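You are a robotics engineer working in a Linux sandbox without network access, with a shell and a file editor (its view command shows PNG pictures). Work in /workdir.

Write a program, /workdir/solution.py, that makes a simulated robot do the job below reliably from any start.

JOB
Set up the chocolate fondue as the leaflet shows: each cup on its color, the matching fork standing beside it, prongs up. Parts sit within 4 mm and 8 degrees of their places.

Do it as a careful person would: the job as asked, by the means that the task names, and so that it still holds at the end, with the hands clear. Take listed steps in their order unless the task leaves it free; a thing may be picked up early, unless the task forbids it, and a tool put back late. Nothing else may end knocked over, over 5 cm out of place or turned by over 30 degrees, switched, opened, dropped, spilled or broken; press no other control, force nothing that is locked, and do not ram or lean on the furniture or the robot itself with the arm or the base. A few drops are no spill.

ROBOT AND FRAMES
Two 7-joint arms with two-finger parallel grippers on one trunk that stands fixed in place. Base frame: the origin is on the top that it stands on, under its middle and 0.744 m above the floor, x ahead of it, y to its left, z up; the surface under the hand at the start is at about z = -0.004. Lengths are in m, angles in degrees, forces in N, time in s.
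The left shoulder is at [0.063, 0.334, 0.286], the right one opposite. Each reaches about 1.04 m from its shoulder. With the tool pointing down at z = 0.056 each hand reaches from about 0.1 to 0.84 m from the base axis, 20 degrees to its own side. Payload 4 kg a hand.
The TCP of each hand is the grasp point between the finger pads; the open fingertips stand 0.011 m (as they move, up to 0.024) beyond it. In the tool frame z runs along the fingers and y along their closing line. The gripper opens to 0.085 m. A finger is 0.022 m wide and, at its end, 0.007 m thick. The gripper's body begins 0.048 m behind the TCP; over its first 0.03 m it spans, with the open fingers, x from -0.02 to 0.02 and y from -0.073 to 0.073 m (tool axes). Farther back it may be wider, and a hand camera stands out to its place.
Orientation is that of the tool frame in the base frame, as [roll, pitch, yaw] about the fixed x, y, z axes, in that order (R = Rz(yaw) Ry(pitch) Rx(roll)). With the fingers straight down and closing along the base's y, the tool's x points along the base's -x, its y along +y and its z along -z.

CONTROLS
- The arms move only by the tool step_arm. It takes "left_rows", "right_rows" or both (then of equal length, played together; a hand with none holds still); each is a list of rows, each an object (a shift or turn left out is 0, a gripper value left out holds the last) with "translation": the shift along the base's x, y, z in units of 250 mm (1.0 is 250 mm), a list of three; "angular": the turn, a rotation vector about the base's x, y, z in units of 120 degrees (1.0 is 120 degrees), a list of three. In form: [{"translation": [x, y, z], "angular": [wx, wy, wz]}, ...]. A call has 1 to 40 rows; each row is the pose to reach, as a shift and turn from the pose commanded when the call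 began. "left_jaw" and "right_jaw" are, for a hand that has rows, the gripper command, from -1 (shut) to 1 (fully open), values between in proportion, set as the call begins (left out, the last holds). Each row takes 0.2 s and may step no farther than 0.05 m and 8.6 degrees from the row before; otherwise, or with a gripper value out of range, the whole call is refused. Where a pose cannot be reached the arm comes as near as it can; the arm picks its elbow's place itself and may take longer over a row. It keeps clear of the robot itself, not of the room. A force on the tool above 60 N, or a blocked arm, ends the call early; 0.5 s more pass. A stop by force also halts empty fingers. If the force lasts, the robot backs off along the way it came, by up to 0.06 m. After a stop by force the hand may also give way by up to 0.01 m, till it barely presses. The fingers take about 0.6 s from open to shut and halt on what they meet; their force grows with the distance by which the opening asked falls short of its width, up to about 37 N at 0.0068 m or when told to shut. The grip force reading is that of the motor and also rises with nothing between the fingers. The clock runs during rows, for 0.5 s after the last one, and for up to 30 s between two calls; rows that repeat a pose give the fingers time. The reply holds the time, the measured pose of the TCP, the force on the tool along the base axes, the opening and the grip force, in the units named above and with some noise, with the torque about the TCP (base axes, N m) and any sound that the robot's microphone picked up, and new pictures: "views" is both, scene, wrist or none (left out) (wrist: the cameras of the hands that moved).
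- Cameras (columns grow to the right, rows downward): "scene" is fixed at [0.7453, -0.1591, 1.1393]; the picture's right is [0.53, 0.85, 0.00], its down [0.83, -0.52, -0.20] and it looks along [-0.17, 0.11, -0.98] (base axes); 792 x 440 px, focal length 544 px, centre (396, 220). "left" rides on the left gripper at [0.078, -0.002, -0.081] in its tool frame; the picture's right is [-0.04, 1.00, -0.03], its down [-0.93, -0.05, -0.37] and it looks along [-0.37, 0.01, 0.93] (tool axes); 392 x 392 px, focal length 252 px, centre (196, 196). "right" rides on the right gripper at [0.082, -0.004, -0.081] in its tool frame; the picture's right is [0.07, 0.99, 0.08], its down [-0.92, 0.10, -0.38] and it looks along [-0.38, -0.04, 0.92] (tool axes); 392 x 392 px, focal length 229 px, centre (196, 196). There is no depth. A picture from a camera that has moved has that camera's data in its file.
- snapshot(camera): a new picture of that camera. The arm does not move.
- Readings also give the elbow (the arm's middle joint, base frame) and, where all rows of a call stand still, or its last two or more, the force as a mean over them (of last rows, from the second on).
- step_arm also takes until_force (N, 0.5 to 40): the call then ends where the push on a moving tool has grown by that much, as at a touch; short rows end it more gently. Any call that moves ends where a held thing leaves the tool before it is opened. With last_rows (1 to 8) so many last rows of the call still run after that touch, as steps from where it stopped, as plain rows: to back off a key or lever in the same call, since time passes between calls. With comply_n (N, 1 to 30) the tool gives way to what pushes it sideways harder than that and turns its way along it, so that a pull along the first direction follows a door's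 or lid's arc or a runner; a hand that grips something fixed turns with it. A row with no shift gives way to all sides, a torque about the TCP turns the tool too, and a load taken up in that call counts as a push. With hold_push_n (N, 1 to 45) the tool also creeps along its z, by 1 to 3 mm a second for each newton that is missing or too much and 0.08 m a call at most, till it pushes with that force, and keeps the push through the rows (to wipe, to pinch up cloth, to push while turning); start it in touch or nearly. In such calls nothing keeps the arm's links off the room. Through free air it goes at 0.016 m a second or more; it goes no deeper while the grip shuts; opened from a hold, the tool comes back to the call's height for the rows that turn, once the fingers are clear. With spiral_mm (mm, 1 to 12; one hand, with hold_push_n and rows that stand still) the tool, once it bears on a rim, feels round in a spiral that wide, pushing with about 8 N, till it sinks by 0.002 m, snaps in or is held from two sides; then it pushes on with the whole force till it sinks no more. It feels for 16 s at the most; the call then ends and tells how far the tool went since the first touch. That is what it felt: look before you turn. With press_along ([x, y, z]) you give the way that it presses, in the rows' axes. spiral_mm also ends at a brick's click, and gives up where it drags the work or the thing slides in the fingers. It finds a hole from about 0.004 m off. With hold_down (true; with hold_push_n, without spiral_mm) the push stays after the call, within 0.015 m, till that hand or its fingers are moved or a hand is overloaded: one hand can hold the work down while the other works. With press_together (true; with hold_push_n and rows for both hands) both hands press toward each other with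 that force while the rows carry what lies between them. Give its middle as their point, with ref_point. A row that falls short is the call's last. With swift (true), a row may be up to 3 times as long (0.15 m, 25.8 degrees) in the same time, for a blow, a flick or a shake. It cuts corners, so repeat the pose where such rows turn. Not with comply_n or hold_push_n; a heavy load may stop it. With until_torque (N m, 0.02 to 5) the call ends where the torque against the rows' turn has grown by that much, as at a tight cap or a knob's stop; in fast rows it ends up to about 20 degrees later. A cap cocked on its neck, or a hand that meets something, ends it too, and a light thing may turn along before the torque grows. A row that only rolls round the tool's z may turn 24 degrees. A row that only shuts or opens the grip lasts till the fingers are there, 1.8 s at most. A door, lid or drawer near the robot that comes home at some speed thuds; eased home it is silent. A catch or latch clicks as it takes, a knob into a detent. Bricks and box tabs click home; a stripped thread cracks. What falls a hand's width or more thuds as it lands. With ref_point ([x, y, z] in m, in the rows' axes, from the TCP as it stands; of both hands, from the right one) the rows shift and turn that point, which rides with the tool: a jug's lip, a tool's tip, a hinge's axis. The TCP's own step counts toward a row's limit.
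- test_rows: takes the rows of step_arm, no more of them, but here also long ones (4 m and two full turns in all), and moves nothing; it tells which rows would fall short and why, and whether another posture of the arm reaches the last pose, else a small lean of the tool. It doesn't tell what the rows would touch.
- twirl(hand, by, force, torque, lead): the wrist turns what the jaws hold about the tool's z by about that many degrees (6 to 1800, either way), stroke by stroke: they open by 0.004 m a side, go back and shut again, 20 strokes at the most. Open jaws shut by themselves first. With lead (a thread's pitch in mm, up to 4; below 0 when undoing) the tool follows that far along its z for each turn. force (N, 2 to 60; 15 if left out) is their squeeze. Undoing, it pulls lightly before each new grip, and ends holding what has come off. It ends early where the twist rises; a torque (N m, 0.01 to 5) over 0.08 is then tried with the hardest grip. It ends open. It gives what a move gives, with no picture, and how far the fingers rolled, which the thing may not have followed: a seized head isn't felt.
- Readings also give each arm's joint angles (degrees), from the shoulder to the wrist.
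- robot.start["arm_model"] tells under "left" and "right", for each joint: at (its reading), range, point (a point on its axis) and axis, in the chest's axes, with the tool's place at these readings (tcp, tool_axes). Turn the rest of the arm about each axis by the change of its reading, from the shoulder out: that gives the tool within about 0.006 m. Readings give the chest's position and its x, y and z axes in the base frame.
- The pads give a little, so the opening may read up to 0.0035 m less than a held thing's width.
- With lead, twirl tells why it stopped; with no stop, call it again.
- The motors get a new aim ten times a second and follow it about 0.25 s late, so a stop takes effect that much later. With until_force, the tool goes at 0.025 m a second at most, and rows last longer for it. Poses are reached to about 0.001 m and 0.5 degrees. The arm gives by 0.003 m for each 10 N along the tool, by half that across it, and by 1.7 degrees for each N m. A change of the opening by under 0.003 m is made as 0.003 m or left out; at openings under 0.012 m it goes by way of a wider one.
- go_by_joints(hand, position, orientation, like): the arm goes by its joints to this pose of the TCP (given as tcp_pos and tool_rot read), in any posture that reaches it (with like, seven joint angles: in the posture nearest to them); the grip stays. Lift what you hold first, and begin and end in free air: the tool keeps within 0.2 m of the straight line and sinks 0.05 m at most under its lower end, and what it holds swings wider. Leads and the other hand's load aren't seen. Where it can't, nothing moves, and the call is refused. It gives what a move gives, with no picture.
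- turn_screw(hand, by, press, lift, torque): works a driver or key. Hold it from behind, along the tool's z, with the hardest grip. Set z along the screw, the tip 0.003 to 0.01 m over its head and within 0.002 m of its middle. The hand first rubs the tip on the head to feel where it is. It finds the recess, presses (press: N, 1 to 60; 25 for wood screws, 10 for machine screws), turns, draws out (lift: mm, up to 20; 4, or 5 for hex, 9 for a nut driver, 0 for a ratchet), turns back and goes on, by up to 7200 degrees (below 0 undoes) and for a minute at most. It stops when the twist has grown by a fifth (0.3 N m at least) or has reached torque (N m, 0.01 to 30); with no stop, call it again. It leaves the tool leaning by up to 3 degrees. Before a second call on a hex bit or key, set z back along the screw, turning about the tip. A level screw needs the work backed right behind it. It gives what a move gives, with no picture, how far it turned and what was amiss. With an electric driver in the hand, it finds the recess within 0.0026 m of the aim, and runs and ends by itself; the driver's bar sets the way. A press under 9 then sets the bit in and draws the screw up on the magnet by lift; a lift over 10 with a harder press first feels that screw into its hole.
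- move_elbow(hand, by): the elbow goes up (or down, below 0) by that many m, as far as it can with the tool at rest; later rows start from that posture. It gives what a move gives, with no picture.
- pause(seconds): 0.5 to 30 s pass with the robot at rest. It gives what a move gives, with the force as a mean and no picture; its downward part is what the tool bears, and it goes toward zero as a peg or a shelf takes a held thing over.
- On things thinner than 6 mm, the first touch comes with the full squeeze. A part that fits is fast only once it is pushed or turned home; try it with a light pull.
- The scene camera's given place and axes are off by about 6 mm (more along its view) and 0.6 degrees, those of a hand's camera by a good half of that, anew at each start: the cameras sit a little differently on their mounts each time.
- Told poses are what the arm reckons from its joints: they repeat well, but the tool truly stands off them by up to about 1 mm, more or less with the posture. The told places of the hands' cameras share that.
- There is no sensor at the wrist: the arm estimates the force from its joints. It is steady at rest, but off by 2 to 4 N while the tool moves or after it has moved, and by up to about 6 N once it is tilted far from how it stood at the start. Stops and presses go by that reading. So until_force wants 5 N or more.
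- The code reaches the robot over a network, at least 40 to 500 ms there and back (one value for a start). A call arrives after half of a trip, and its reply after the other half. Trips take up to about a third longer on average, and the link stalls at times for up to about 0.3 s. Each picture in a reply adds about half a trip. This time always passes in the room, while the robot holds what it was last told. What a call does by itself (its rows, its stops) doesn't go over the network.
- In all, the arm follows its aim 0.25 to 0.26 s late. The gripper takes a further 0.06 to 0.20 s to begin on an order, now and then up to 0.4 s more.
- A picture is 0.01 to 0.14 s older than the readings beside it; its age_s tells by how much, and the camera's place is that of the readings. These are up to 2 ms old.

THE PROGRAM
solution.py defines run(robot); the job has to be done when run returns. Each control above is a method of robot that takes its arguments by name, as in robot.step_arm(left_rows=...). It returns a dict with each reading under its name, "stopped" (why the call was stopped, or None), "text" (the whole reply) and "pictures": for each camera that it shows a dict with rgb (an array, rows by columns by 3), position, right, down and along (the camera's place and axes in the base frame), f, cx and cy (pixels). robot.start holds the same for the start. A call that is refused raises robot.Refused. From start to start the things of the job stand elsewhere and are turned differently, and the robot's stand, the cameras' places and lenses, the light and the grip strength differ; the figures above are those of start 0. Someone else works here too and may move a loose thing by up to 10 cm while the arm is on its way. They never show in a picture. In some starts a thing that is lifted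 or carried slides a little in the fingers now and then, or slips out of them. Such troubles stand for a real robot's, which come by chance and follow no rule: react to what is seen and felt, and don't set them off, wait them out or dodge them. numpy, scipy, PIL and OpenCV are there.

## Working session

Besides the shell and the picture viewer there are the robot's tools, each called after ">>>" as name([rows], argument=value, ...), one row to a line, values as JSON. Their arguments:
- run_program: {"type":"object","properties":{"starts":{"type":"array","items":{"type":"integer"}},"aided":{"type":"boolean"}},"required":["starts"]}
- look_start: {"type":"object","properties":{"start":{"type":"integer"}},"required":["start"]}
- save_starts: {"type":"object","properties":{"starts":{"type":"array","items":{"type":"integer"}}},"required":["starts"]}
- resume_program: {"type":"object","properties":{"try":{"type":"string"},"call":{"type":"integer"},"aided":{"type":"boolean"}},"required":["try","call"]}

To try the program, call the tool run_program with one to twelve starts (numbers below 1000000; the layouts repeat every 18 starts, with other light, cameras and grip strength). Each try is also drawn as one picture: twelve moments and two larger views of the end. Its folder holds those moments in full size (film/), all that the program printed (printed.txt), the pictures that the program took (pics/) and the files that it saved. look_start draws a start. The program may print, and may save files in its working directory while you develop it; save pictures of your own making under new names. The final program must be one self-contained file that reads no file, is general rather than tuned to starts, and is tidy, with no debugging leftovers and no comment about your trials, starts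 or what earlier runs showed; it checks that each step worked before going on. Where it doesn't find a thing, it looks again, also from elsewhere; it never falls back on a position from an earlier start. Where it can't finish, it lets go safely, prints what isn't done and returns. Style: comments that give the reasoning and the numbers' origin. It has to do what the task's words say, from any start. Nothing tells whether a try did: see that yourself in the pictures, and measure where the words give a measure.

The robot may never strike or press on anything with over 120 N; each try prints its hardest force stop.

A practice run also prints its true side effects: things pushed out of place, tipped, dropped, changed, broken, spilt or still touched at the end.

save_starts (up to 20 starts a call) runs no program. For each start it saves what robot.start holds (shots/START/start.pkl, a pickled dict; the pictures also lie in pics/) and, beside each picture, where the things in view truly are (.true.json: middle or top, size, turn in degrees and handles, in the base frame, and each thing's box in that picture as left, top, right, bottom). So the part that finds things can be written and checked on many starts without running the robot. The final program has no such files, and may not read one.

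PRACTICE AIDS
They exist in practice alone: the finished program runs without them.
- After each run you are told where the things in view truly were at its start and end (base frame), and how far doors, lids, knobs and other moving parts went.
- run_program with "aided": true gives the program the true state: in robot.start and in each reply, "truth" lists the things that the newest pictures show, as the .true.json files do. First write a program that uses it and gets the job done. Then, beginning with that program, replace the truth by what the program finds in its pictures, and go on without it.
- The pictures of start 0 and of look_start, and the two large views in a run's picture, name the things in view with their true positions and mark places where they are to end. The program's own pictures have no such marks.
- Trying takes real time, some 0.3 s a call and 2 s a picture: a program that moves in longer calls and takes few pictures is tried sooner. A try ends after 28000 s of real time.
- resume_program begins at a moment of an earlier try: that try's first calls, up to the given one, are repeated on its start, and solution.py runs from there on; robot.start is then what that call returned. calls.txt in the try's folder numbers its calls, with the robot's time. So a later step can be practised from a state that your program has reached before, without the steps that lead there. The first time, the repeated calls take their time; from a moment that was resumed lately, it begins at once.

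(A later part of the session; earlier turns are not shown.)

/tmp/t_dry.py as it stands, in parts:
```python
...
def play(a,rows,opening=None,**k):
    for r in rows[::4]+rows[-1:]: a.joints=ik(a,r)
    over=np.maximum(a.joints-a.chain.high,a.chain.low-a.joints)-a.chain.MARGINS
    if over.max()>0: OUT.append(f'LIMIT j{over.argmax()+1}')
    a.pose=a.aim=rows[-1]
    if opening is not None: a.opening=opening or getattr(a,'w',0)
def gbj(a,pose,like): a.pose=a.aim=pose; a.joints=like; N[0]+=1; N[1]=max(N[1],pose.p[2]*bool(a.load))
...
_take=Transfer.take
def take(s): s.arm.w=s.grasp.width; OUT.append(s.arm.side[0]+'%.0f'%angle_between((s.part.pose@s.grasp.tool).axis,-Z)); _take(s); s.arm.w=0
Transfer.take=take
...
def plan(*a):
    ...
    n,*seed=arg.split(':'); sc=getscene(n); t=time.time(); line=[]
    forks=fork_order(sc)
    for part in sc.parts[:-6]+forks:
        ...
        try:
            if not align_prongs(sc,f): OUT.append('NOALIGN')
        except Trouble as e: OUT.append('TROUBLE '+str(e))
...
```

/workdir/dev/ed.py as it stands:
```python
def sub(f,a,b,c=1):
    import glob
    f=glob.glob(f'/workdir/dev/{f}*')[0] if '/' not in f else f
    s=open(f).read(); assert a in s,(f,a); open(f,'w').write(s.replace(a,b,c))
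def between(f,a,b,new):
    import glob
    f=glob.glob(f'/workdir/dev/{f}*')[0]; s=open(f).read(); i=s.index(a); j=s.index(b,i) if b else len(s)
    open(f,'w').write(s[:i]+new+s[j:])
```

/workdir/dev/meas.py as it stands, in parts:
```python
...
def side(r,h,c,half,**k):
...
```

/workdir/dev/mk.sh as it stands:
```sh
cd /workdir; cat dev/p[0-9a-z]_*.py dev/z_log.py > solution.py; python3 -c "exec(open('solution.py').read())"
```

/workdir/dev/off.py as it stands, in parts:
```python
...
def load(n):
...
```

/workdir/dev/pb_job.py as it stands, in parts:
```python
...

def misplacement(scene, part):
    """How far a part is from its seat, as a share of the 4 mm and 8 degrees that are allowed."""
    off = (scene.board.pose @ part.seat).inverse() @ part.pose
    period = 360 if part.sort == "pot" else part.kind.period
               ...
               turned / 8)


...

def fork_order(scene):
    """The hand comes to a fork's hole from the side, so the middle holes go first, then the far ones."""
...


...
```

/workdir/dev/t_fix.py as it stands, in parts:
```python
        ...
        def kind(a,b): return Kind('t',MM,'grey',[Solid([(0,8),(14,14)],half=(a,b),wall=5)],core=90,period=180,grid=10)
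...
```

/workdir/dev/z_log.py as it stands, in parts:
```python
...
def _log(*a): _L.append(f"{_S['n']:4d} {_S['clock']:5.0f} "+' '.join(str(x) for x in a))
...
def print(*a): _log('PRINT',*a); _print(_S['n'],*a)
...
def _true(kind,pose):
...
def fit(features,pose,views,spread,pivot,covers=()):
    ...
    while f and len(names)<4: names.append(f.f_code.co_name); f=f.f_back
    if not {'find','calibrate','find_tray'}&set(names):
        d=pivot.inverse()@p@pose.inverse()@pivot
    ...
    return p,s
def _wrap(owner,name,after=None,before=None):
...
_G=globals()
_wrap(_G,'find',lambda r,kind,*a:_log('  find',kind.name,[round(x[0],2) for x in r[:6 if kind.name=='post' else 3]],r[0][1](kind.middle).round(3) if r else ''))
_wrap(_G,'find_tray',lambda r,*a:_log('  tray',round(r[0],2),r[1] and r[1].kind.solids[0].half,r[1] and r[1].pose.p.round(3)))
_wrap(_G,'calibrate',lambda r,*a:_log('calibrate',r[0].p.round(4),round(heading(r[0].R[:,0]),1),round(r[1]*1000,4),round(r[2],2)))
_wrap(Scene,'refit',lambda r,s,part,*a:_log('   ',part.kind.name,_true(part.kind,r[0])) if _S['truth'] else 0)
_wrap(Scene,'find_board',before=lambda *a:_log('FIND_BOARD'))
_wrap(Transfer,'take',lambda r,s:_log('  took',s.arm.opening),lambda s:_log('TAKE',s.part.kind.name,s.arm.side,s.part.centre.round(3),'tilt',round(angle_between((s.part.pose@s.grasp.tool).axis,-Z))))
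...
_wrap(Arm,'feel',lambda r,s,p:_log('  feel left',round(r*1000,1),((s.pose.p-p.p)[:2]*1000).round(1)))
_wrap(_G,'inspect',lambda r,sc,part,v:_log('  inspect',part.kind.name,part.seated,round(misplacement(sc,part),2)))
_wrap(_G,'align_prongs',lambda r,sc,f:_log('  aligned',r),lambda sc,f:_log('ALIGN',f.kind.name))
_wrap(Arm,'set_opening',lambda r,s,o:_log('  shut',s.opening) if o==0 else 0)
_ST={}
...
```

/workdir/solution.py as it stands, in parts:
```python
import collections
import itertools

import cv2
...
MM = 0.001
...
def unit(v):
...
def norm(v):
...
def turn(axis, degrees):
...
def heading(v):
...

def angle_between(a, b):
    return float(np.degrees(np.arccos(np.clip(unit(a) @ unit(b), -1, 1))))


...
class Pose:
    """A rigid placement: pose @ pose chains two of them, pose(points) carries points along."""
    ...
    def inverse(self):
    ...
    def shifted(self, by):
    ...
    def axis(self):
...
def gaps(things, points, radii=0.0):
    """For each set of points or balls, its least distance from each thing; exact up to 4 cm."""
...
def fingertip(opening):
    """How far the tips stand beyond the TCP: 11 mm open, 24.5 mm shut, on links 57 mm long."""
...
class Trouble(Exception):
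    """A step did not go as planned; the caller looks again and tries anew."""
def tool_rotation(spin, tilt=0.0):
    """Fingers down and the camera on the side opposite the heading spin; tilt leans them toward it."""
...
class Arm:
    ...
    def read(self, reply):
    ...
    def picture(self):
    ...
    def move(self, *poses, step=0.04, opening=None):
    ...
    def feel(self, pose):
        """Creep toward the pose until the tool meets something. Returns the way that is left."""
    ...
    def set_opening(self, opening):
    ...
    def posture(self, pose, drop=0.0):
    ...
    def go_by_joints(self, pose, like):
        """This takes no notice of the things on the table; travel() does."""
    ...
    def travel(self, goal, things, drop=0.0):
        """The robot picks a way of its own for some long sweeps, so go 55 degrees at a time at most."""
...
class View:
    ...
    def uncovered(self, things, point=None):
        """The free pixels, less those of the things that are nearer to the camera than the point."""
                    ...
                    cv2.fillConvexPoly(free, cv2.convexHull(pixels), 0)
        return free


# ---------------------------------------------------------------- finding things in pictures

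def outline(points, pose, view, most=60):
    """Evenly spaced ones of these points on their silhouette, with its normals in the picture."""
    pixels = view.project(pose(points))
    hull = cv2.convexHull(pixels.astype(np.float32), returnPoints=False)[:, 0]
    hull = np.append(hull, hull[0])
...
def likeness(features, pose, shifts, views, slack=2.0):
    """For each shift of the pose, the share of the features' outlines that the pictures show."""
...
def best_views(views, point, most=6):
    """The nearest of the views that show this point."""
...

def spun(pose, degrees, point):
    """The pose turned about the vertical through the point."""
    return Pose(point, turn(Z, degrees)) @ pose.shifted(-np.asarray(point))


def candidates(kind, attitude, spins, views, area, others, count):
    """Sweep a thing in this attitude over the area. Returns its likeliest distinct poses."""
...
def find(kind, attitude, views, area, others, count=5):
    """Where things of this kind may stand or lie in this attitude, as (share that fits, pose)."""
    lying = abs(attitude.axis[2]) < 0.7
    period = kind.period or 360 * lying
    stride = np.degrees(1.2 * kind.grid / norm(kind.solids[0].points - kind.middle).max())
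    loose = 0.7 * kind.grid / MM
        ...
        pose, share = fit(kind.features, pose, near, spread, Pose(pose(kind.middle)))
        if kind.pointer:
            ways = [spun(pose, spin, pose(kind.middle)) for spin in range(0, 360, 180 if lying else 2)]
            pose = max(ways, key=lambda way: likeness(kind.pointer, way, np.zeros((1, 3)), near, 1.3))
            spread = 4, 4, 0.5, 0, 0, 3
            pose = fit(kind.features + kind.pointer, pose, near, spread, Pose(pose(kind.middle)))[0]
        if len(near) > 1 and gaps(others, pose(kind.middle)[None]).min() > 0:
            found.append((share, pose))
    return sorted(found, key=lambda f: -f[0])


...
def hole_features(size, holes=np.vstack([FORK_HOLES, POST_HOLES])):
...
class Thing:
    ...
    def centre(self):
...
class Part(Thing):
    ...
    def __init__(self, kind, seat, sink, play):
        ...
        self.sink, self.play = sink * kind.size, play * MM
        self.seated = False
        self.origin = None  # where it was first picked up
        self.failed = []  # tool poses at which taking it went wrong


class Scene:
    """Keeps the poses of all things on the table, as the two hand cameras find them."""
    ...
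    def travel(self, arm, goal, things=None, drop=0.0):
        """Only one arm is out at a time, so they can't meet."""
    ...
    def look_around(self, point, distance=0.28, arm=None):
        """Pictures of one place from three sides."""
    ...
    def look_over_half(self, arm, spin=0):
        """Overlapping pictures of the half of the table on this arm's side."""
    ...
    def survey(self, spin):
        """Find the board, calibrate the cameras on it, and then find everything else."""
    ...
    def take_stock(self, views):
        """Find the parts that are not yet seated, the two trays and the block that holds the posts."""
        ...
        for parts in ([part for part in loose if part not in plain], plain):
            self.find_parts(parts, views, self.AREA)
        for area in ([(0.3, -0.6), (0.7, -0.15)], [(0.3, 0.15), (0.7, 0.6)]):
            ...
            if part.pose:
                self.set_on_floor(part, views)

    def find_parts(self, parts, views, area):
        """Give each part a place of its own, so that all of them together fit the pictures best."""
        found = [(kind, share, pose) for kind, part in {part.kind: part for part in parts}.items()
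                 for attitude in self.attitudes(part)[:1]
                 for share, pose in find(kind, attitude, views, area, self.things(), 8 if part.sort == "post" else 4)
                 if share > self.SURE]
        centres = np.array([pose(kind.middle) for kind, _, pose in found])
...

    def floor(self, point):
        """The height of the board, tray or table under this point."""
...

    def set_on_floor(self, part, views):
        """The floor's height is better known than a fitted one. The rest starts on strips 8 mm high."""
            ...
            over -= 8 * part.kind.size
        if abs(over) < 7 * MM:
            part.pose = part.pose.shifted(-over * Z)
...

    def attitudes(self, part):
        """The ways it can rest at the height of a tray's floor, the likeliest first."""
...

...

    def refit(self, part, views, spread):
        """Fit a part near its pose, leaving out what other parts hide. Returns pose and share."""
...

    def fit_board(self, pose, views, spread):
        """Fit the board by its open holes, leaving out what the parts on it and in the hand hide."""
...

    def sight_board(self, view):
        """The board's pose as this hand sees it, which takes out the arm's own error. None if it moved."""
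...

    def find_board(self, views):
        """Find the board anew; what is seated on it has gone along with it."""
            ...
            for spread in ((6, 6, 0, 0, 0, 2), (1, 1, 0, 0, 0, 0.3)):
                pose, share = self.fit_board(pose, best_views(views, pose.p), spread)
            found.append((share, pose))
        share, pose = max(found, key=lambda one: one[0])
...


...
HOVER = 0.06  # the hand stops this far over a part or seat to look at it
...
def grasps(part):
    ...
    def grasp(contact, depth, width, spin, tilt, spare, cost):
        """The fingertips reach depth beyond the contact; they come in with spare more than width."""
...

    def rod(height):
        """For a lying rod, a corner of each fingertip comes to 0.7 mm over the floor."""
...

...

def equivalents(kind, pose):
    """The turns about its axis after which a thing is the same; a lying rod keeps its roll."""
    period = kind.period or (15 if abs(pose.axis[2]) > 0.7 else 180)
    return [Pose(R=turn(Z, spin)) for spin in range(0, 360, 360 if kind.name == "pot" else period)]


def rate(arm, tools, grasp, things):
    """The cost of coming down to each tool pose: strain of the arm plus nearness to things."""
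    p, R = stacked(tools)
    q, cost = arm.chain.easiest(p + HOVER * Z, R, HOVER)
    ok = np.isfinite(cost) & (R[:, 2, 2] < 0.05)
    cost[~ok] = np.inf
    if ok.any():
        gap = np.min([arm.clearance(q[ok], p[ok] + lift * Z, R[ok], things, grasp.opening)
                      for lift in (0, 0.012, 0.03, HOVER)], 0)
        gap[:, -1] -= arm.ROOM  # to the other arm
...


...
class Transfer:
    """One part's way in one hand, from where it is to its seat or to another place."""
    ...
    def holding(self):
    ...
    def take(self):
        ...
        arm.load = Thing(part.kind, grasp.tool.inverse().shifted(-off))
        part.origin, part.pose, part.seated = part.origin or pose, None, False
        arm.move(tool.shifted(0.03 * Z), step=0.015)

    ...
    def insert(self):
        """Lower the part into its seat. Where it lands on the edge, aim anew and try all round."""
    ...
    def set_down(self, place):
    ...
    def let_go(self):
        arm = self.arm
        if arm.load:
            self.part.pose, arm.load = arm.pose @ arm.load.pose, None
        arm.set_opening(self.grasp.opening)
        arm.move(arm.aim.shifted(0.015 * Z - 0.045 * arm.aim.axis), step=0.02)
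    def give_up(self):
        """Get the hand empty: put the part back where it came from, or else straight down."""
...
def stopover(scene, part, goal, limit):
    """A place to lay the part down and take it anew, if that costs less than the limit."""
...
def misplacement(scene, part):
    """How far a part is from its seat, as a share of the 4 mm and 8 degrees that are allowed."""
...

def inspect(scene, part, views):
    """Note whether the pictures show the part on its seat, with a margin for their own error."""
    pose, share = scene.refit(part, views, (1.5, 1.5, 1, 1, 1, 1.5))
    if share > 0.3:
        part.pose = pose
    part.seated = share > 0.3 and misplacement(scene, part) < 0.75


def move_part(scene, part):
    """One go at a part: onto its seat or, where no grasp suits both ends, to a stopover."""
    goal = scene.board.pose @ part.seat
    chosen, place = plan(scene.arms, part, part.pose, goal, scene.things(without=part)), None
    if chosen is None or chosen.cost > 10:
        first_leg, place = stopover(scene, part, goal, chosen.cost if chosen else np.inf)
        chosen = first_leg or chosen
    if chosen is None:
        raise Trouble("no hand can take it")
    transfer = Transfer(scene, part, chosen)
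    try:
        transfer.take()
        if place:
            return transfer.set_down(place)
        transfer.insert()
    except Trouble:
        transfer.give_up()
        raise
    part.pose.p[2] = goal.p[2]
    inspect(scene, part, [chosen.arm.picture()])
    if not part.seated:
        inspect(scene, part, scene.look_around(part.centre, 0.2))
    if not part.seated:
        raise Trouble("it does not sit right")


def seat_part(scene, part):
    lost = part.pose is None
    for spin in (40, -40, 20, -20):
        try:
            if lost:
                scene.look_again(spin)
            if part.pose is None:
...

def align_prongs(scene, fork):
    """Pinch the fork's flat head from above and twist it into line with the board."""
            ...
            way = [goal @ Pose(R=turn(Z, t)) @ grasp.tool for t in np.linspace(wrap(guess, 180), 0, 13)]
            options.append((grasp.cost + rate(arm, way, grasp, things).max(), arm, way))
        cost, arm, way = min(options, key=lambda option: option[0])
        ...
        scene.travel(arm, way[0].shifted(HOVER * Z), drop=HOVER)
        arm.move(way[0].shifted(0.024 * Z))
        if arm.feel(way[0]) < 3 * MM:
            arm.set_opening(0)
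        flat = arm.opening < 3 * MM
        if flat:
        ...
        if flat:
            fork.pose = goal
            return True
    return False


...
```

```bash
cd /workdir && cat > /tmp/e.py <<'E'
exec(open('dev/ed.py').read())
sub('p1',"import collections\n","import collections\nimport copy\n")
sub('p1',"def angle_between(",'''def spun(pose, degrees, point):
    """The pose turned about the vertical through the point."""
    return Pose(point, turn(Z, degrees)) @ pose.shifted(-np.asarray(point))


def angle_between(''')
between('p6',"def spun(","def candidates(","")
sub('p6',"    lying = abs(attitude.axis[2]) < 0.7\n    period = kind.period or 360 * lying\n","    leaning = abs(attitude.axis[2]) < 0.99\n    period = 360 if leaning else kind.period\n")
between('p6',"        if kind.pointer:\n            ways","        if len(near) > 1",'''        if kind.pointer:
            if kind.name == "pot":
                ways = [pose @ Pose(R=turn(Z, spin)) for spin in range(0, 360, 2)]
            else:
                ways = [pose, pose @ Pose(2 * kind.middle, turn(Y, 180))]
            pose = max(ways, key=lambda way: likeness(kind.pointer, way, np.zeros((1, 3)), near, 1.3))
            spread = 4, 4, 0.5, 0, 0, 3
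            pose = fit(kind.features + kind.pointer, pose, near, spread, Pose(pose(kind.middle)))[0]
''')
sub('p5','''        return free

''','''        return free

    def without(self, things):
        """The same picture with these things blanked out."""
        view = copy.copy(self)
        view.free = self.uncovered(things)
        return view

''')
sub('p9',"        self.seated = False\n","        self.seated = self.aligned = False\n")
sub('p9',"""                 for attitude in self.attitudes(part)[:1]
                 for share, pose in find(kind, attitude, views, area, self.things(), 8 if part.sort == "post" else 4)
""","""                 for share, pose in find(kind, self.attitude(kind, *part.as_delivered), views, self.AREA,
                                         self.things(), 8 if part.sort == "post" else 4)
""")
sub('p9',"self.find_parts(parts, views, self.AREA)","self.find_parts(parts, views)")
sub('p9',"def find_parts(self, parts, views, area):","def find_parts(self, parts, views):")
sub('p9',"        self.seated = self.aligned","""        # Tilt and height at the start: on a tray 4 mm thick, and the rest on 8 mm strips too.
        self.as_delivered = {"fork": (90, 4), "rest": (0, 12)}.get(self.sort, (0, 4))
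        self.seated = self.aligned""")
between('p9',"    def attitudes(self","    def refit(",'''    def attitude(self, kind, tilt, level):
        """Tilted so, with its middle over the base's origin and its lowest point level mm over the table."""
        R = turn(Y, tilt)
        lowest = np.min(kind.solids[0].points @ R[2])
        return Pose((-R[0] @ kind.middle, 0, self.table.pose.p[2] + level * kind.size - lowest), R)

    def search(self, part, views):
        """Find a part that may have fallen: first roughly in these pictures, then from close by."""
        kind, part.pose = part.kind, None
        others = [thing for thing in self.things() if thing not in self.blocks]
        alike = [other for other in self.parts if other.pose and other.kind.look == kind.look]
        alike += self.pillars + self.leaflets * (len(self.leaflets) == 1)

        def sweep(views, area, tilts, levels, count):
            found = [one for tilt, level in itertools.product(tilts, levels)
                     for one in find(kind, self.attitude(kind, tilt, level), views, area, others, count)]
            return [pose for _, pose in sorted(found, key=lambda one: -one[0])]

        # It may lie on the table or a tray, on the board, on the cups or in the pot.
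        rough = sweep([view.without(alike) for view in views], self.AREA, (0, 90), (2, 24, 54, 88), 3)
        places = [pose(kind.middle) for pose in rough]
        places = [p for k, p in enumerate(places) if all(norm(p - q) > 0.04 for q in places[:k])]
        for place in places[:4]:
            close = [view.without(alike) for view in self.look_around(place, 0.24)]
            levels = [level for level in range(2, 130, 11) if level * MM < place[2] + 0.04]
            tilts = range(0, 91 if part.sort == "fork" else 181, 15)
            fits = []
            for part.pose in sweep(close, place[:2] + [[-0.04], [0.04]], tilts, levels[-6:], 1)[:12]:
                for spread in ((3, 3, 5, 6, 6, 3), (1, 1, 1, 1.5, 1.5, 1)):
                    part.pose, share = self.refit(part, close, spread)
                fits.append((share, part.pose))
            share, pose = max(fits, key=lambda one: one[0], default=(0, None))
            part.pose = pose if share > 0.5 else None
            if part.pose:
                return self.set_on_floor(part, close, 3 * MM)

    def look_again(self, wanted, spin):
        """Something is not where it was, and it may have shoved other things: find them all anew."""
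        views = [view for arm in self.arms for view in self.look_over_half(arm, spin)]
        self.find_board(views)
        self.take_stock(views)
        if wanted and not wanted.seated:
            self.search(wanted, views)

''')
sub('p9',"def set_on_floor(self, part, views):","def set_on_floor(self, part, views, doubt):")
sub('p9',"abs(over) < 7 * MM:","abs(over) < doubt:")
sub('p9',"self.set_on_floor(part, views)\n","self.set_on_floor(part, views, 7 * MM)\n")
between('p9',"    def fit_board(self","    def sight_board(",'''    def fit_board(self, pose, views, spread, by_cups=False):
        """Fit the board by its open holes, leaving out what the parts on it and in the hand hide."""
        seated = [part for part in self.parts if part.seated]
        features = [feature for feature in hole_features(self.board.kind.size)
                    if all(norm(feature[0].mean(0)[:2] - part.seat.p[:2]) > MM for part in seated)]
        cups = [part for part in seated if part.sort == "cup" and by_cups and len(features) < 5]
        features += [((self.board.pose.inverse() @ cup.pose)(points), look)
                     for cup in cups for points, look in cup.kind.features]
        hiding = [Thing(part.kind, pose @ part.seat) for part in seated if part not in cups]
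        return fit(features, pose, views, spread, pose, [view.uncovered(hiding + view.load) for view in views])

''')
sub('p9',"best_views(views, pose.p), spread)\n            found","best_views(views, pose.p), spread, by_cups=True)\n            found")

# planning
between('pa',"    def rod(height)","def equivalents(",'''    def rod(heights):
        """For a lying rod, a corner of each fingertip comes to 0.7 mm over the floor."""
        return [grasp(height * Z, (5.2 - 11.5 * np.cos(np.radians(tilt))) / np.sin(np.radians(tilt)),
                      11.8, 0, sense * tilt, spare, (90 - tilt) / 40 + abs(height - heights[0]) / 8)
                for height in heights[:3 if part.origin else 1]
                for tilt in (40, 45, 50, 56, 62, 70, 80, 90) for sense in (1, -1) for spare in (14, 8, 4)]

    def from_above(height, depth, width, tilts):
        tilts = tilts if upright(part.pose) else (0, 12, 24, 36, 48, 60)
        return [grasp(height * Z, depth, width, 0, tilt, spare, abs(tilt) / 10)
                for tilt in {*tilts, *np.negative(tilts)} for spare in (16, 7)]

    if part.sort == "cup":
        options = from_above(35, 16, 51, (0, 12, 24))
    elif part.sort == "holder":  # the fingertips stay over the 6 mm that sink into the board
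        options = from_above(12, 4.3, 45.5, (0, 6))
    elif part.sort == "light":
        options = from_above(12, 2.5, 36.5, (0, 6))
    elif part.sort == "post":
        options = from_above(62, 8, 11.8, (0, 10, 20)) if part.pose.axis[2] > 0.7 else rod((52, 60, 40))
    elif part.sort == "rest":  # by one of its sides, with a finger in the big hole
        options = [grasp((0, 46.5, 4), 3.2, 21, spin, 0, spare, 0)
                   for spin in (0, 180) for spare in (16, 8)]
    elif part.sort == "pot":  # by its wall, since it would swing down on its handle
        options = [grasp(turn(Z, around) @ (0, 51, 48), 12, 6, around + flip, tilt, 20, abs(tilt) / 6)
                   for around in range(-135, 136, 15) for flip in (0, 180) for tilt in (0, -12, 12)]
    else:
        options = rod((64, 74, 46))
    return sorted(options, key=lambda option: option.cost)


def upright(pose):
    return pose.axis[2] > 0.98


''')
between('pa',"def equivalents(","def rate(",'''def equivalents(kind, pose):
    """The turns about its axis after which a thing is the same.

    Of those of a round thing that leans, the two that make its y, the closing line, level."""
    spins = range(0, 360, 360 if kind.name == "pot" else kind.period or 15)
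    if len(spins) > 4 and abs(pose.axis[2]) < 0.7:
        spins = heading(pose.R[2]) + np.array([0, 180])
    return [Pose(R=turn(Z, spin)) for spin in spins]


''')
sub('pa',"def rate(arm, tools, grasp, things):","def rate(arm, tools, opening, things):")
sub('pa',"things, grasp.opening)\n","things, opening)\n")
sub('pa',"rate(arm, tools, grasp, things)","rate(arm, tools, grasp.opening, things)",2)

# job
sub('pb',"rate(arm, way, grasp, things)","rate(arm, way, grasp.opening, things)")
sub('pb',"part.origin, part.pose, part.seated = part.origin or pose, None, False","part.origin, part.pose, part.aligned = part.origin or pose, None, False")
sub('pb',"""        if arm.load:
            self.part.pose, arm.load = arm.pose @ arm.load.pose, None
""","""        if arm.load and self.holding():
            self.part.pose = arm.pose @ arm.load.pose
        arm.load = None
""")
between('pb',"def inspect(","def align_prongs(",'''def inspect(scene, part, views):
    """Note whether a part is on its seat. If these pictures leave a doubt, look from close by."""
    for close in (False, True):
        views = scene.look_around(part.centre, 0.2) if close else views
        pose, share = scene.refit(part, views, (1.5, 1.5, 1, 1, 1, 1.5))
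        part.seated = share > 0.3 and misplacement(scene, part, pose) < 0.75  # the fit errs by 1 mm
        if part.seated or close:
            part.pose = pose if share > 0.3 else None
            return part.seated


def review(scene):
    """Check all seated parts that are in sight; the others are under the one that they carry."""
    on_board = [part for part in scene.parts if part.seated]
    sorts = {part.sort for part in on_board}
    covered_by = {"holder": "light", "light": "rest", "post": "rest", "rest": "pot"}
    views = scene.look_around(scene.board.pose.p, 0.34)
    scene.find_board(views)
    return all([inspect(scene, part, views) for part in on_board if covered_by.get(part.sort) not in sorts])


def roll_clear(scene, part):
    """A fallen part has come to rest against something: roll it off, shut fingertips on its back."""
    things, radius = scene.things(without=part), part.kind.solids[0].radii.max()
    options = [(np.inf,) * 4]
    for arm, sense, spin, along in itertools.product(scene.arms, (1, -1), (0, 180), (0, -0.02, 0.02)):
        way = sense * unit(np.cross(Z, part.pose.axis))
        if gaps(things, part.pose(part.kind.skin)[None] + 0.012 * way + 4 * MM * Z).min() > 0:
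            # The fingertips are 22 mm wide; this puts 4 mm of that on the near side of its back.
            tip = part.centre + along * part.pose.axis + radius * Z + 7 * MM * way
            tool = Pose(tip + fingertip(0) * Z, tool_rotation(heading(way) + spin))
            options.append((rate(arm, [tool], 0, things)[0] + 100 * abs(along), arm, tool, way))
    cost, arm, tool, way = min(options, key=lambda option: option[0])
    if np.isfinite(cost):
        arm.set_opening(0)
        scene.travel(arm, tool.shifted(HOVER * Z), drop=HOVER)
        for back, stroke in ((0, 0.007), (0, 0.014)):  # it rolls half as far as the fingers go
            arm.move(tool.shifted(8 * MM * Z))
            arm.feel(tool.shifted(-5 * MM * Z))
            arm.move(arm.aim.shifted(stroke * way - MM * Z), step=MM)
            arm.move(arm.aim.shifted(8 * MM * Z), step=2 * MM)
        arm.move(tool.shifted(HOVER * Z))


def move_part(scene, part):
    """One go at a part: onto its seat or, where no grasp suits both ends, to a stopover."""
    if part.pose is None:
        raise Trouble("it is not to be found")
    goal = scene.board.pose @ part.seat
    chosen, place = plan(scene.arms, part, part.pose, goal, scene.things(without=part)), None
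    if chosen is None or chosen.cost > 11:
        first_leg, place = stopover(scene, part, goal, chosen.cost if chosen else np.inf)
        chosen = first_leg or chosen
    if abs(part.pose.axis[2]) < 0.3 and (chosen is None or len(part.failed) > 1):
        roll_clear(scene, part)
        part.failed.clear()
        raise Trouble("there was no room for the fingers")
    if chosen is None:
        raise Trouble("no hand can take it")
    transfer = Transfer(scene, part, chosen)
    try:
        transfer.take()
        if place:
            return transfer.set_down(place)
        transfer.insert()
    except Trouble:
        transfer.give_up()
        raise
    part.pose.p[2] = goal.p[2]
    if not inspect(scene, part, [chosen.arm.picture()]):
        raise Trouble("it does not sit right")


''')
sub('pb',"""        arm.move(way[0].shifted(0.024 * Z))
""","""        if scene.refit(fork, [arm.picture()], (1.5, 1.5, 1, 1, 1, 0))[1] < 0.15:
            raise Trouble("it is no longer where it was")
        arm.move(way[0].shifted(0.024 * Z))
""")
sub('pb',"flat = arm.opening < 3 * MM","flat = MM < arm.opening < 3 * MM")
sub('pb',"""            fork.pose = goal
            return True
    return False
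""","""            fork.pose, fork.aligned = goal, True
            return
    raise Trouble("its prongs could not be turned")
""")
between('pb',"def fork_order(",None,'''def open_steps(scene):
    """What is still to do, in the leaflet's order, as (action, part)."""
    # The hand comes to a fork's hole from the side, so the middle holes go first, then the far ones.
    forks = sorted(scene.parts[-6:], key=lambda fork: (
        abs(fork.seat.p[1]) > MM, -norm(scene.board.pose(fork.seat.p) - scene.arms[1].chain.shoulder)))
    return ([(move_part, part) for part in scene.parts[:-6] + forks if not part.seated]
            + [(align_prongs, fork) for fork in forks if fork.seated and not fork.aligned])


def set_up(scene):
    """Work off the steps. After a setback, look at everything anew, each time from another side."""
    spins, setbacks, stale = (0, 0, 40, -40, 20, -20, 60), 0, False
    for _ in range(80):  # the job has 27 steps if all goes well
        action, part = next(iter(open_steps(scene)), (None, None))
        try:
            if not scene.parts:
                scene.survey(spins[setbacks])
            elif stale:
                scene.look_again(part, spins[setbacks])
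                review(scene)
            elif action:
                action(scene, part)
                setbacks *= not part.seated
            elif review(scene):
                return
            stale = False
        except Trouble as trouble:
            print(f"{part.kind.name if part else 'board'}: {trouble}")
            setbacks, stale = setbacks + 1, True
            if setbacks == len(spins):
                return


def run(robot):
    arms = [Arm(robot, side) for side in ("left", "right")]
    scene = Scene(arms)
    try:
        for arm in arms:
            arm.move(arm.aim.shifted(max(0.36 - arm.aim.p[2], 0) * Z))  # over the leaflet's top
            arm.go_by_joints(arm.home, arm.posture(arm.home))
        set_up(scene)
        for arm in arms:
            arm.travel(arm.home, scene.things())
    except Trouble as trouble:
        print(f"An arm could not move clear: {trouble}")
    undone = [part.kind.name + "'s prongs" * (action is align_prongs) for action, part in open_steps(scene)]
    if undone or not scene.parts:
        print("Not done:", ", ".join(undone) or "everything, since the board was not found")
    else:
        print("The fondue is set up.")
''')
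z='/workdir/dev/z_log.py'
sub(z,"round(misplacement(sc,part),2)","part.pose and round(misplacement(sc,part,part.pose),2)")
sub(z,"if not {'find','calibrate','find_tray'}&set(names):","if not {'find','calibrate','find_tray','search','set_on_floor'}&set(names):")
sub(z,"_true(part.kind,r[0])) if _S['truth'] else 0)","_true(part.kind,r[0])) if _S['truth'] and _sys._getframe(2).f_code.co_name!='search' else 0)")
sub(z,"_wrap(_G,'find',lambda r,kind,*a:_log(","_wrap(_G,'find',lambda r,kind,*a:_sys._getframe(2).f_code.co_name=='sweep' or _log(")
sub(z,"_wrap(Scene,'find_board'","_wrap(Scene,'search',lambda r,s,p,v:_log('SEARCHED',p.kind.name,p.pose and p.centre.round(3),_true(p.kind,p.pose)),lambda s,p,v:_log('SEARCH',p.kind.name))\n_wrap(_G,'roll_clear',before=lambda *a:_log('ROLL'))\n_wrap(Scene,'find_board'")
sub(z,"_log('  shut',s.opening) if o==0 else 0","_log('  shut',s.opening,_REC[-1][2][s.side+'_grip_force']) if s.opening>o+.0005 or o==0 else 0")
sub('/workdir/dev/t_dry.py',"forks=fork_order(sc)","forks=[p for _,p in open_steps(sc)[-6:]]")
sub('/workdir/dev/t_dry.py',"if not align_prongs(sc,f): OUT.append('NOALIGN')","align_prongs(sc,f)")
sub('/workdir/dev/odd.py',"|SLOW","|SLOW|SEARCHED|ROLL")
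sub('pb',"for back, stroke in ((0, 0.007), (0, 0.014)):","for stroke in (0.007, 0.014):")
E
python3 /tmp/e.py && sh dev/mk.sh && python3 -m pyflakes solution.py; OMP_NUM_THREADS=1 python3 dev/t_dry.py 015_39
```

```text
python3.13: No module named pyflakes
Traceback (most recent call last):
  File "/workdir/dev/t_dry.py", line 46, in <module>
    if not part.seated: move_part(sc,part)
                        ~~~~~~~~~^^^^^^^^^
  File "dev/pb_job.py", line 216, in move_part
    if not inspect(scene, part, [chosen.arm.picture()]):
           ~~~~~~~^^^^^^^^^^^^^^^^^^^^^^^^^^^^^^^^^^^^^
  File "dev/pb_job.py", line 152, in inspect
    part.seated = share > 0.3 and misplacement(scene, part, pose) < 0.75  # the fit errs by 1 mm
                                  ~~~~~~~~~~~~^^^^^^^^^^^^^^^^^^^
TypeError: misplacement() takes 2 positional arguments but 3 were given
```

```bash
cd /workdir && cat > /tmp/e.py <<'E'
exec(open('dev/ed.py').read())
sub('pb',"def misplacement(scene, part):","def misplacement(scene, part, pose):")
sub('pb',"(scene.board.pose @ part.seat).inverse() @ part.pose","(scene.board.pose @ part.seat).inverse() @ pose")
sub('pb',"setbacks *= not part.seated","setbacks = 0 if part.seated else setbacks")
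E
python3 /tmp/e.py && sh dev/mk.sh; export OMP_NUM_THREADS=1;  python3 dev/t_dry.py 015_39 & python3 dev/t_scene.py 015_38; wait
```

```text
015_39 [ 0.44 -0.08] 99 55s bluf inf r10 6 r45 h26|oraf 12 r40 h14|purf inf r10 6 r40 h26|gref inf r0 8 r50 h32|yelf 10 r20 h23|redf 8 r10 h37|al blu TROUBLE its prongs could not be turned|al ora TROUBLE its prongs could not be turned|al pur TROUBLE its prongs could not be turned|al gre TROUBLE its prongs could not be turned|al yel TROUBLE its prongs could not be turned|al red TROUBLE its prongs could not be turned
015_38 73s 2 1 1 [] holh 0.69/0.54 teal 0.85/0.68 posp 0.72/0.71/0.69/0.64/0.50/0.20 blob 0.68/0.39
```

```bash
cd /workdir && sed -i "s/getattr(a,'w',0)/getattr(a,'w',.002)/; s/s.arm.w=0$/s.arm.w=.002/" dev/t_dry.py
```

```text
(no output)
```

>>> run_program(starts=[44,45,46,47,48,49], aided=true)

```text
start 44: the program ran to its end; ended at 1000 s after 556 calls; force stops 0; side effects: none; picture: runs/016_start44/film.png
truly, at the start (base frame, m): fondue board middle [0.478, -0.083, 0.008], turned 71.0 degrees; candle holder middle [0.535, 0.158, 0.008], turned -104.0 degrees; tea light middle [0.549, 0.224, 0.008], turned -159.0 degrees; stand post middle [0.577, 0.256, 0.04], turned -24.0 degrees; stand post middle [0.518, 0.252, 0.04], turned -10.0 degrees; stand post middle [0.588, 0.294, 0.04], turned -34.0 degrees; stand post middle [0.551, 0.306, 0.04], turned 102.0 degrees; pot rest middle [0.446, 0.313, 0.011], turned -107.0 degrees; fondue pot middle [0.43, 0.195, 0.029], turned -107.0 degrees; red dipping cup middle [0.634, 0.197, 0.017], turned -55.0 degrees; red fondue fork middle [0.342, -0.447, 0.006], turned -96.0 degrees; orange dipping cup middle [0.525, -0.443, 0.017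], turned 10.0 degrees; orange fondue fork middle [0.364, -0.334, 0.006], turned 79.0 degrees; yellow dipping cup middle [0.666, 0.266, 0.017], turned -135.0 degrees; yellow fondue fork middle [0.334, -0.522, 0.006], turned -96.0 degrees; green dipping cup middle [0.511, -0.526, 0.017], turned -6.0 degrees
truly, at the end (base frame, m): fondue board middle [0.478, -0.083, 0.008], turned 71.0 degrees; candle holder middle [0.478, -0.083, 0.021], turned -124.0 degrees; tea light middle [0.478, -0.084, 0.029], turned -118.0 degrees; stand post middle [0.534, -0.057, 0.043], turned -44.0 degrees; stand post middle [0.422, -0.11, 0.043], turned -75.0 degrees; stand post middle [0.504, -0.139, 0.043], turned -114.0 degrees; stand post middle [0.451, -0.028, 0.043], turned 68.0 degrees; pot rest middle [0.478, -0.083, 0.077], turned 160.0 degrees; fondue pot middle [0.501, -0.091, 0.103], turned 70.0 degrees; red dipping cup middle [0.387, -0.163, 0.03], turned -134.0 degrees; red fondue fork middle [0.372, -0.206, 0.091], turned -109.0 degrees; orange dipping cup middle [0.443, -0.182, 0.03], turned 22.0 degrees; orange fondue fork middle [0.427, -0.227, 0.091], turned -109.0 degrees; yellow dipping cup middle [0.5, -0.202, 0.03], turned -154.0 degrees; yellow fondue fork middle [0.485, -0.246, 0.091], turned -109.0 degrees; green dipping cup middle [0.456, 0.036, 0.03], turned 64.0 degrees
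556 The fondue is set up.
calls 556 clock 999.7 cpu 119

start 45: the program ran to its end; ended at 976 s after 552 calls; force stops 0; side effects: none; picture: runs/016_start45/film.png
truly, at the start (base frame, m): fondue board middle [0.527, 0.052, 0.005], turned -7.0 degrees; candle holder middle [0.538, 0.351, 0.006], turned -87.0 degrees; tea light middle [0.528, 0.411, 0.005], turned -110.0 degrees; stand post middle [0.529, 0.464, 0.039], turned 178.0 degrees; stand post middle [0.467, 0.444, 0.039], turned -173.0 degrees; stand post middle [0.52, 0.505, 0.039], turned 163.0 degrees; stand post middle [0.479, 0.495, 0.039], turned -123.0 degrees; pot rest middle [0.369, 0.443, 0.009], turned -75.0 degrees; fondue pot middle [0.421, 0.329, 0.028], turned -83.0 degrees; red dipping cup middle [0.601, 0.431, 0.016], turned 42.0 degrees; red fondue fork middle [0.501, -0.301, 0.004], turned -86.0 degrees; orange dipping cup middle [0.665, -0.27, 0.016], turned -76.0 degrees; orange fondue fork middle [0.499, -0.182, 0.004], turned -90.0 degrees; yellow dipping cup middle [0.596, 0.521, 0.016], turned -179.0 degrees; yellow fondue fork middle [0.506, -0.376, 0.004], turned -86.0 degrees; green dipping cup middle [0.686, -0.335, 0.016], turned -118.0 degrees
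truly, at the end (base frame, m): fondue board middle [0.527, 0.052, 0.005], turned -7.0 degrees; stand post middle [0.579, 0.092, 0.043], turned 66.0 degrees; stand post middle [0.488, 0.103, 0.043], turned -169.0 degrees; pot rest middle [0.528, 0.052, 0.079], turned 173.0 degrees; fondue pot middle [0.523, 0.028, 0.106], turned -8.0 degrees; red dipping cup middle [0.426, 0.13, 0.029], turned 49.0 degrees; red fondue fork middle [0.377, 0.136, 0.094], turned -7.0 degrees; orange dipping cup middle [0.417, 0.065, 0.029], turned 58.0 degrees; orange fondue fork middle [0.368, 0.072, 0.094], turned -7.0 degrees; yellow dipping cup middle [0.409, 0.003, 0.029], turned 99.0 degrees; yellow fondue fork middle [0.361, 0.01, 0.094], turned 173.0 degrees; green dipping cup middle [0.647, 0.102, 0.029], turned -79.0 degrees; green fondue fork middle [0.695, 0.095, 0.094], turned -7.0 degrees; blue dipping cup middle [0.638, 0.038, 0.029], turned 145.0 degrees; blue fondue fork middle [0.687, 0.031, 0.094], turned 173.0 degrees; purple dipping cup middle [0.629, -0.024, 0.029], turned -161.0 degrees
552 The fondue is set up.
calls 552 clock 975.6 cpu 107

start 46: the program ran to its end; ended at 1235 s after 549 calls; force stops 0; side effects: none; picture: runs/016_start46/film.png
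truly, at the start (base frame, m): fondue board middle [0.439, -0.021, 0.006], turned 67.0 degrees; candle holder middle [0.581, 0.174, 0.006], turned -67.0 degrees; tea light middle [0.598, 0.273, 0.006], turned 148.0 degrees; stand post middle [0.613, 0.309, 0.037], turned 146.0 degrees; stand post middle [0.575, 0.318, 0.037], turned -136.0 degrees; stand post middle [0.623, 0.346, 0.037], turned -178.0 degrees; stand post middle [0.585, 0.356, 0.037], turned 46.0 degrees; pot rest middle [0.481, 0.358, 0.009], turned -104.0 degrees; fondue pot middle [0.481, 0.245, 0.027], turned 89.0 degrees; red dipping cup middle [0.663, 0.243, 0.015], turned -130.0 degrees; red fondue fork middle [0.401, -0.397, 0.004], turned -106.0 degrees; orange dipping cup middle [0.572, -0.432, 0.015], turned 99.0 degrees; orange fondue fork middle [0.441, -0.299, 0.004], turned 76.0 degrees; yellow dipping cup middle [0.673, 0.331, 0.015], turned 113.0 degrees; yellow fondue fork middle [0.379, -0.471, 0.004], turned -106.0 degrees; green dipping cup middle [0.535, -0.509, 0.015], turned 87.0 degrees
truly, at the end (base frame, m): fondue board middle [0.439, -0.021, 0.006], turned 67.0 degrees; stand post middle [0.495, 0.002, 0.041], turned 108.0 degrees; stand post middle [0.462, -0.077, 0.041], turned 170.0 degrees; stand post middle [0.416, 0.035, 0.041], turned 100.0 degrees; pot rest middle [0.439, -0.021, 0.074], turned 157.0 degrees; fondue pot middle [0.461, -0.031, 0.1], turned 67.0 degrees; red dipping cup middle [0.343, -0.093, 0.028], turned -123.0 degrees; red fondue fork middle [0.325, -0.136, 0.088], turned -113.0 degrees; orange dipping cup middle [0.399, -0.117, 0.028], turned 119.0 degrees; orange fondue fork middle [0.38, -0.159, 0.088], turned -113.0 degrees; yellow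 dipping cup middle [0.453, -0.141, 0.028], turned 90.0 degrees; yellow fondue fork middle [0.435, -0.182, 0.088], turned -113.0 degrees; green dipping cup middle [0.425, 0.098, 0.028], turned 156.0 degrees; green fondue fork middle [0.443, 0.139, 0.088], turned 67.0 degrees; blue dipping cup middle [0.479, 0.074, 0.028], turned 170.0 degrees; blue fondue fork middle [0.498, 0.117, 0.088], turned 67.0 degrees
549 The fondue is set up.
calls 549 clock 1234.3 cpu 152

start 47: the program ran to its end; ended at 1073 s after 514 calls; force stops 0; side effects: none; picture: runs/016_start47/film.png
truly, at the start (base frame, m): fondue board middle [0.473, 0.036, 0.006], turned 175.0 degrees; candle holder middle [0.538, 0.324, 0.006], turned -45.0 degrees; tea light middle [0.61, 0.227, 0.002], turned -67.0 degrees; stand post middle [0.529, 0.455, 0.039], turned 107.0 degrees; stand post middle [0.501, 0.421, 0.039], turned 109.0 degrees; stand post middle [0.522, 0.496, 0.039], turned 35.0 degrees; stand post middle [0.455, 0.489, 0.039], turned -94.0 degrees; pot rest middle [0.373, 0.436, 0.009], turned -80.0 degrees; fondue pot middle [0.42, 0.325, 0.028], turned -92.0 degrees; red dipping cup middle [0.609, 0.432, 0.016], turned -51.0 degrees; red fondue fork middle [0.453, -0.281, 0.003], turned -92.0 degrees; orange dipping cup middle [0.615, -0.276, 0.016], turned 18.0 degrees; orange fondue fork middle [0.464, -0.171, 0.003], turned 95.0 degrees; yellow dipping cup middle [0.576, 0.506, 0.016], turned 8.0 degrees; yellow fondue fork middle [0.451, -0.353, 0.003], turned -92.0 degrees; green dipping cup middle [0.615, -0.347, 0.016], turned 136.0 degrees
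truly, at the end (base frame, m): fondue board middle [0.473, 0.036, 0.006], turned 175.0 degrees; stand post middle [0.522, 0.077, 0.043], turned 59.0 degrees; pot rest middle [0.473, 0.037, 0.079], turned 175.0 degrees; fondue pot middle [0.475, 0.06, 0.105], turned 174.0 degrees; red dipping cup middle [0.577, -0.037, 0.029], turned -39.0 degrees; red fondue fork middle [0.625, -0.042, 0.094], turned 175.0 degrees; orange dipping cup middle [0.583, 0.026, 0.029], turned 14.0 degrees; orange fondue fork middle [0.632, 0.022, 0.094], turned 175.0 degrees; yellow dipping cup middle [0.589, 0.09, 0.029], turned -66.0 degrees; yellow fondue fork middle [0.637, 0.085, 0.094], turned -5.0 degrees; green dipping cup middle [0.358, -0.017, 0.029], turned 176.0 degrees; green fondue fork middle [0.309, -0.012, 0.094], turned 175.0 degrees; blue dipping cup middle [0.362, 0.046, 0.029], turned 156.0 degrees; blue fondue fork middle [0.314, 0.05, 0.094], turned 175.0 degrees; purple dipping cup middle [0.369, 0.109, 0.029], turned -30.0 degrees; purple fondue fork middle [0.32, 0.113, 0.094], turned -5.0 degrees
514 The fondue is set up.
calls 514 clock 1072.5 cpu 110

start 48: the program ran to its end; ended at 1419 s after 686 calls; force stops 0; side effects: none; picture: runs/016_start48/film.png
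truly, at the start (base frame, m): fondue board middle [0.506, 0.016, 0.009], turned 97.0 degrees; candle holder middle [0.632, 0.199, 0.005], turned 154.0 degrees; tea light middle [0.516, 0.339, 0.009], turned -156.0 degrees; stand post middle [0.526, 0.389, 0.041], turned 74.0 degrees; stand post middle [0.487, 0.381, 0.041], turned 126.0 degrees; stand post middle [0.518, 0.428, 0.041], turned 74.0 degrees; stand post middle [0.465, 0.443, 0.041], turned 100.0 degrees; pot rest middle [0.397, 0.38, 0.012], turned -78.0 degrees; fondue pot middle [0.415, 0.257, 0.031], turned 127.0 degrees; red dipping cup middle [0.613, 0.359, 0.018], turned -132.0 degrees; red fondue fork middle [0.548, -0.341, 0.007], turned -79.0 degrees; orange dipping cup middle [0.69, -0.291, 0.019], turned 162.0 degrees; orange fondue fork middle [0.512, -0.214, 0.007], turned 95.0 degrees; yellow dipping cup middle [0.592, 0.432, 0.018], turned 10.0 degrees; yellow fondue fork middle [0.563, -0.422, 0.007], turned -79.0 degrees; green dipping cup middle [0.735, -0.374, 0.019], turned -106.0 degrees
truly, at the end (base frame, m): fondue board middle [0.506, 0.016, 0.009], turned 97.0 degrees; stand post middle [0.545, 0.065, 0.045], turned 88.0 degrees; stand post middle [0.556, -0.023, 0.045], turned 22.0 degrees; pot rest middle [0.507, 0.016, 0.08], turned -83.0 degrees; fondue pot middle [0.531, 0.019, 0.106], turned 98.0 degrees; red dipping cup middle [0.458, -0.099, 0.032], turned -140.0 degrees; red fondue fork middle [0.464, -0.146, 0.094], turned -83.0 degrees; orange dipping cup middle [0.52, -0.091, 0.032], turned -176.0 degrees; orange fondue fork middle [0.525, -0.138, 0.094], turned -83.0 degrees; yellow dipping cup middle [0.581, -0.083, 0.032], turned -12.0 degrees; yellow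 fondue fork middle [0.586, -0.13, 0.094], turned 97.0 degrees; green dipping cup middle [0.432, 0.115, 0.032], turned -38.0 degrees; green fondue fork middle [0.427, 0.161, 0.094], turned 97.0 degrees; blue dipping cup middle [0.493, 0.122, 0.032], turned -89.0 degrees; blue fondue fork middle [0.487, 0.169, 0.094], turned 97.0 degrees; purple dipping cup middle [0.554, 0.129, 0.032], turned 24.0 degrees
139 blue cup: it is no longer where it was
428 green fork: it found no way there; nothing moved
494 green fork: it found no way there; nothing moved
686 The fondue is set up.
calls 686 clock 1419.3 cpu 316

start 49: the program ran to its end; ended at 1763 s after 790 calls; force stops 0; side effects: none; picture: runs/016_start49/film.png
truly, at the start (base frame, m): fondue board middle [0.486, -0.049, 0.002], turned 105.0 degrees; candle holder middle [0.577, 0.184, 0.003], turned 28.0 degrees; tea light middle [0.591, 0.248, 0.002], turned -176.0 degrees; stand post middle [0.59, 0.323, 0.034], turned 163.0 degrees; stand post middle [0.551, 0.324, 0.034], turned 36.0 degrees; stand post middle [0.584, 0.39, 0.034], turned -81.0 degrees; stand post middle [0.551, 0.363, 0.034], turned -9.0 degrees; pot rest middle [0.449, 0.342, 0.006], turned -94.0 degrees; fondue pot middle [0.462, 0.232, 0.024], turned 103.0 degrees; red dipping cup middle [0.645, 0.279, 0.012], turned -137.0 degrees; red fondue fork middle [0.38, -0.388, 0.001], turned -102.0 degrees; orange dipping cup middle [0.538, -0.418, 0.012], turned 95.0 degrees; orange fondue fork middle [0.415, -0.277, 0.001], turned 79.0 degrees; yellow dipping cup middle [0.644, 0.353, 0.012], turned -109.0 degrees; yellow fondue fork middle [0.364, -0.462, 0.001], turned -102.0 degrees; green dipping cup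 middle [0.515, -0.486, 0.012], turned -5.0 degrees
truly, at the end (base frame, m): fondue board middle [0.486, -0.049, 0.002], turned 105.0 degrees; stand post middle [0.456, -0.102, 0.038], turned 104.0 degrees; stand post middle [0.516, 0.005, 0.038], turned -8.0 degrees; stand post middle [0.539, -0.079, 0.038], turned -114.0 degrees; pot rest middle [0.487, -0.049, 0.072], turned 105.0 degrees; fondue pot middle [0.509, -0.043, 0.097], turned 106.0 degrees; red dipping cup middle [0.456, -0.166, 0.025], turned -138.0 degrees; red fondue fork middle [0.38, -0.388, 0.001], turned -102.0 degrees; orange dipping cup middle [0.514, -0.15, 0.025], turned 80.0 degrees; orange fondue fork middle [0.526, -0.195, 0.086], turned 166.0 degrees; yellow dipping cup middle [0.572, -0.134, 0.025], turned -108.0 degrees; yellow fondue fork middle [0.584, -0.179, 0.086], turned -180.0 degrees; green dipping cup middle [0.4, 0.036, 0.025], turned 100.0 degrees; green fondue fork middle [0.508, -0.081, 0.125], turned -71.0 degrees; blue dipping cup middle [0.458, 0.052, 0.025], turned -163.0 degrees; blue fondue fork middle [0.446, 0.097, 0.086], turned 91.0 degrees
455 green fork: it found no way there; nothing moved
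508 green fork: it is no longer where it was
573 green fork: it is no longer where it was
626 green fork: it is no longer where it was
679 green fork: it is no longer where it was
732 green fork: it is no longer where it was
787 green fork: it is no longer where it was
790 Not done: green fork, red fork, blue fork's prongs, orange fork's prongs, purple fork's prongs, yellow fork's prongs
calls 790 clock 1763.0 cpu 380
```

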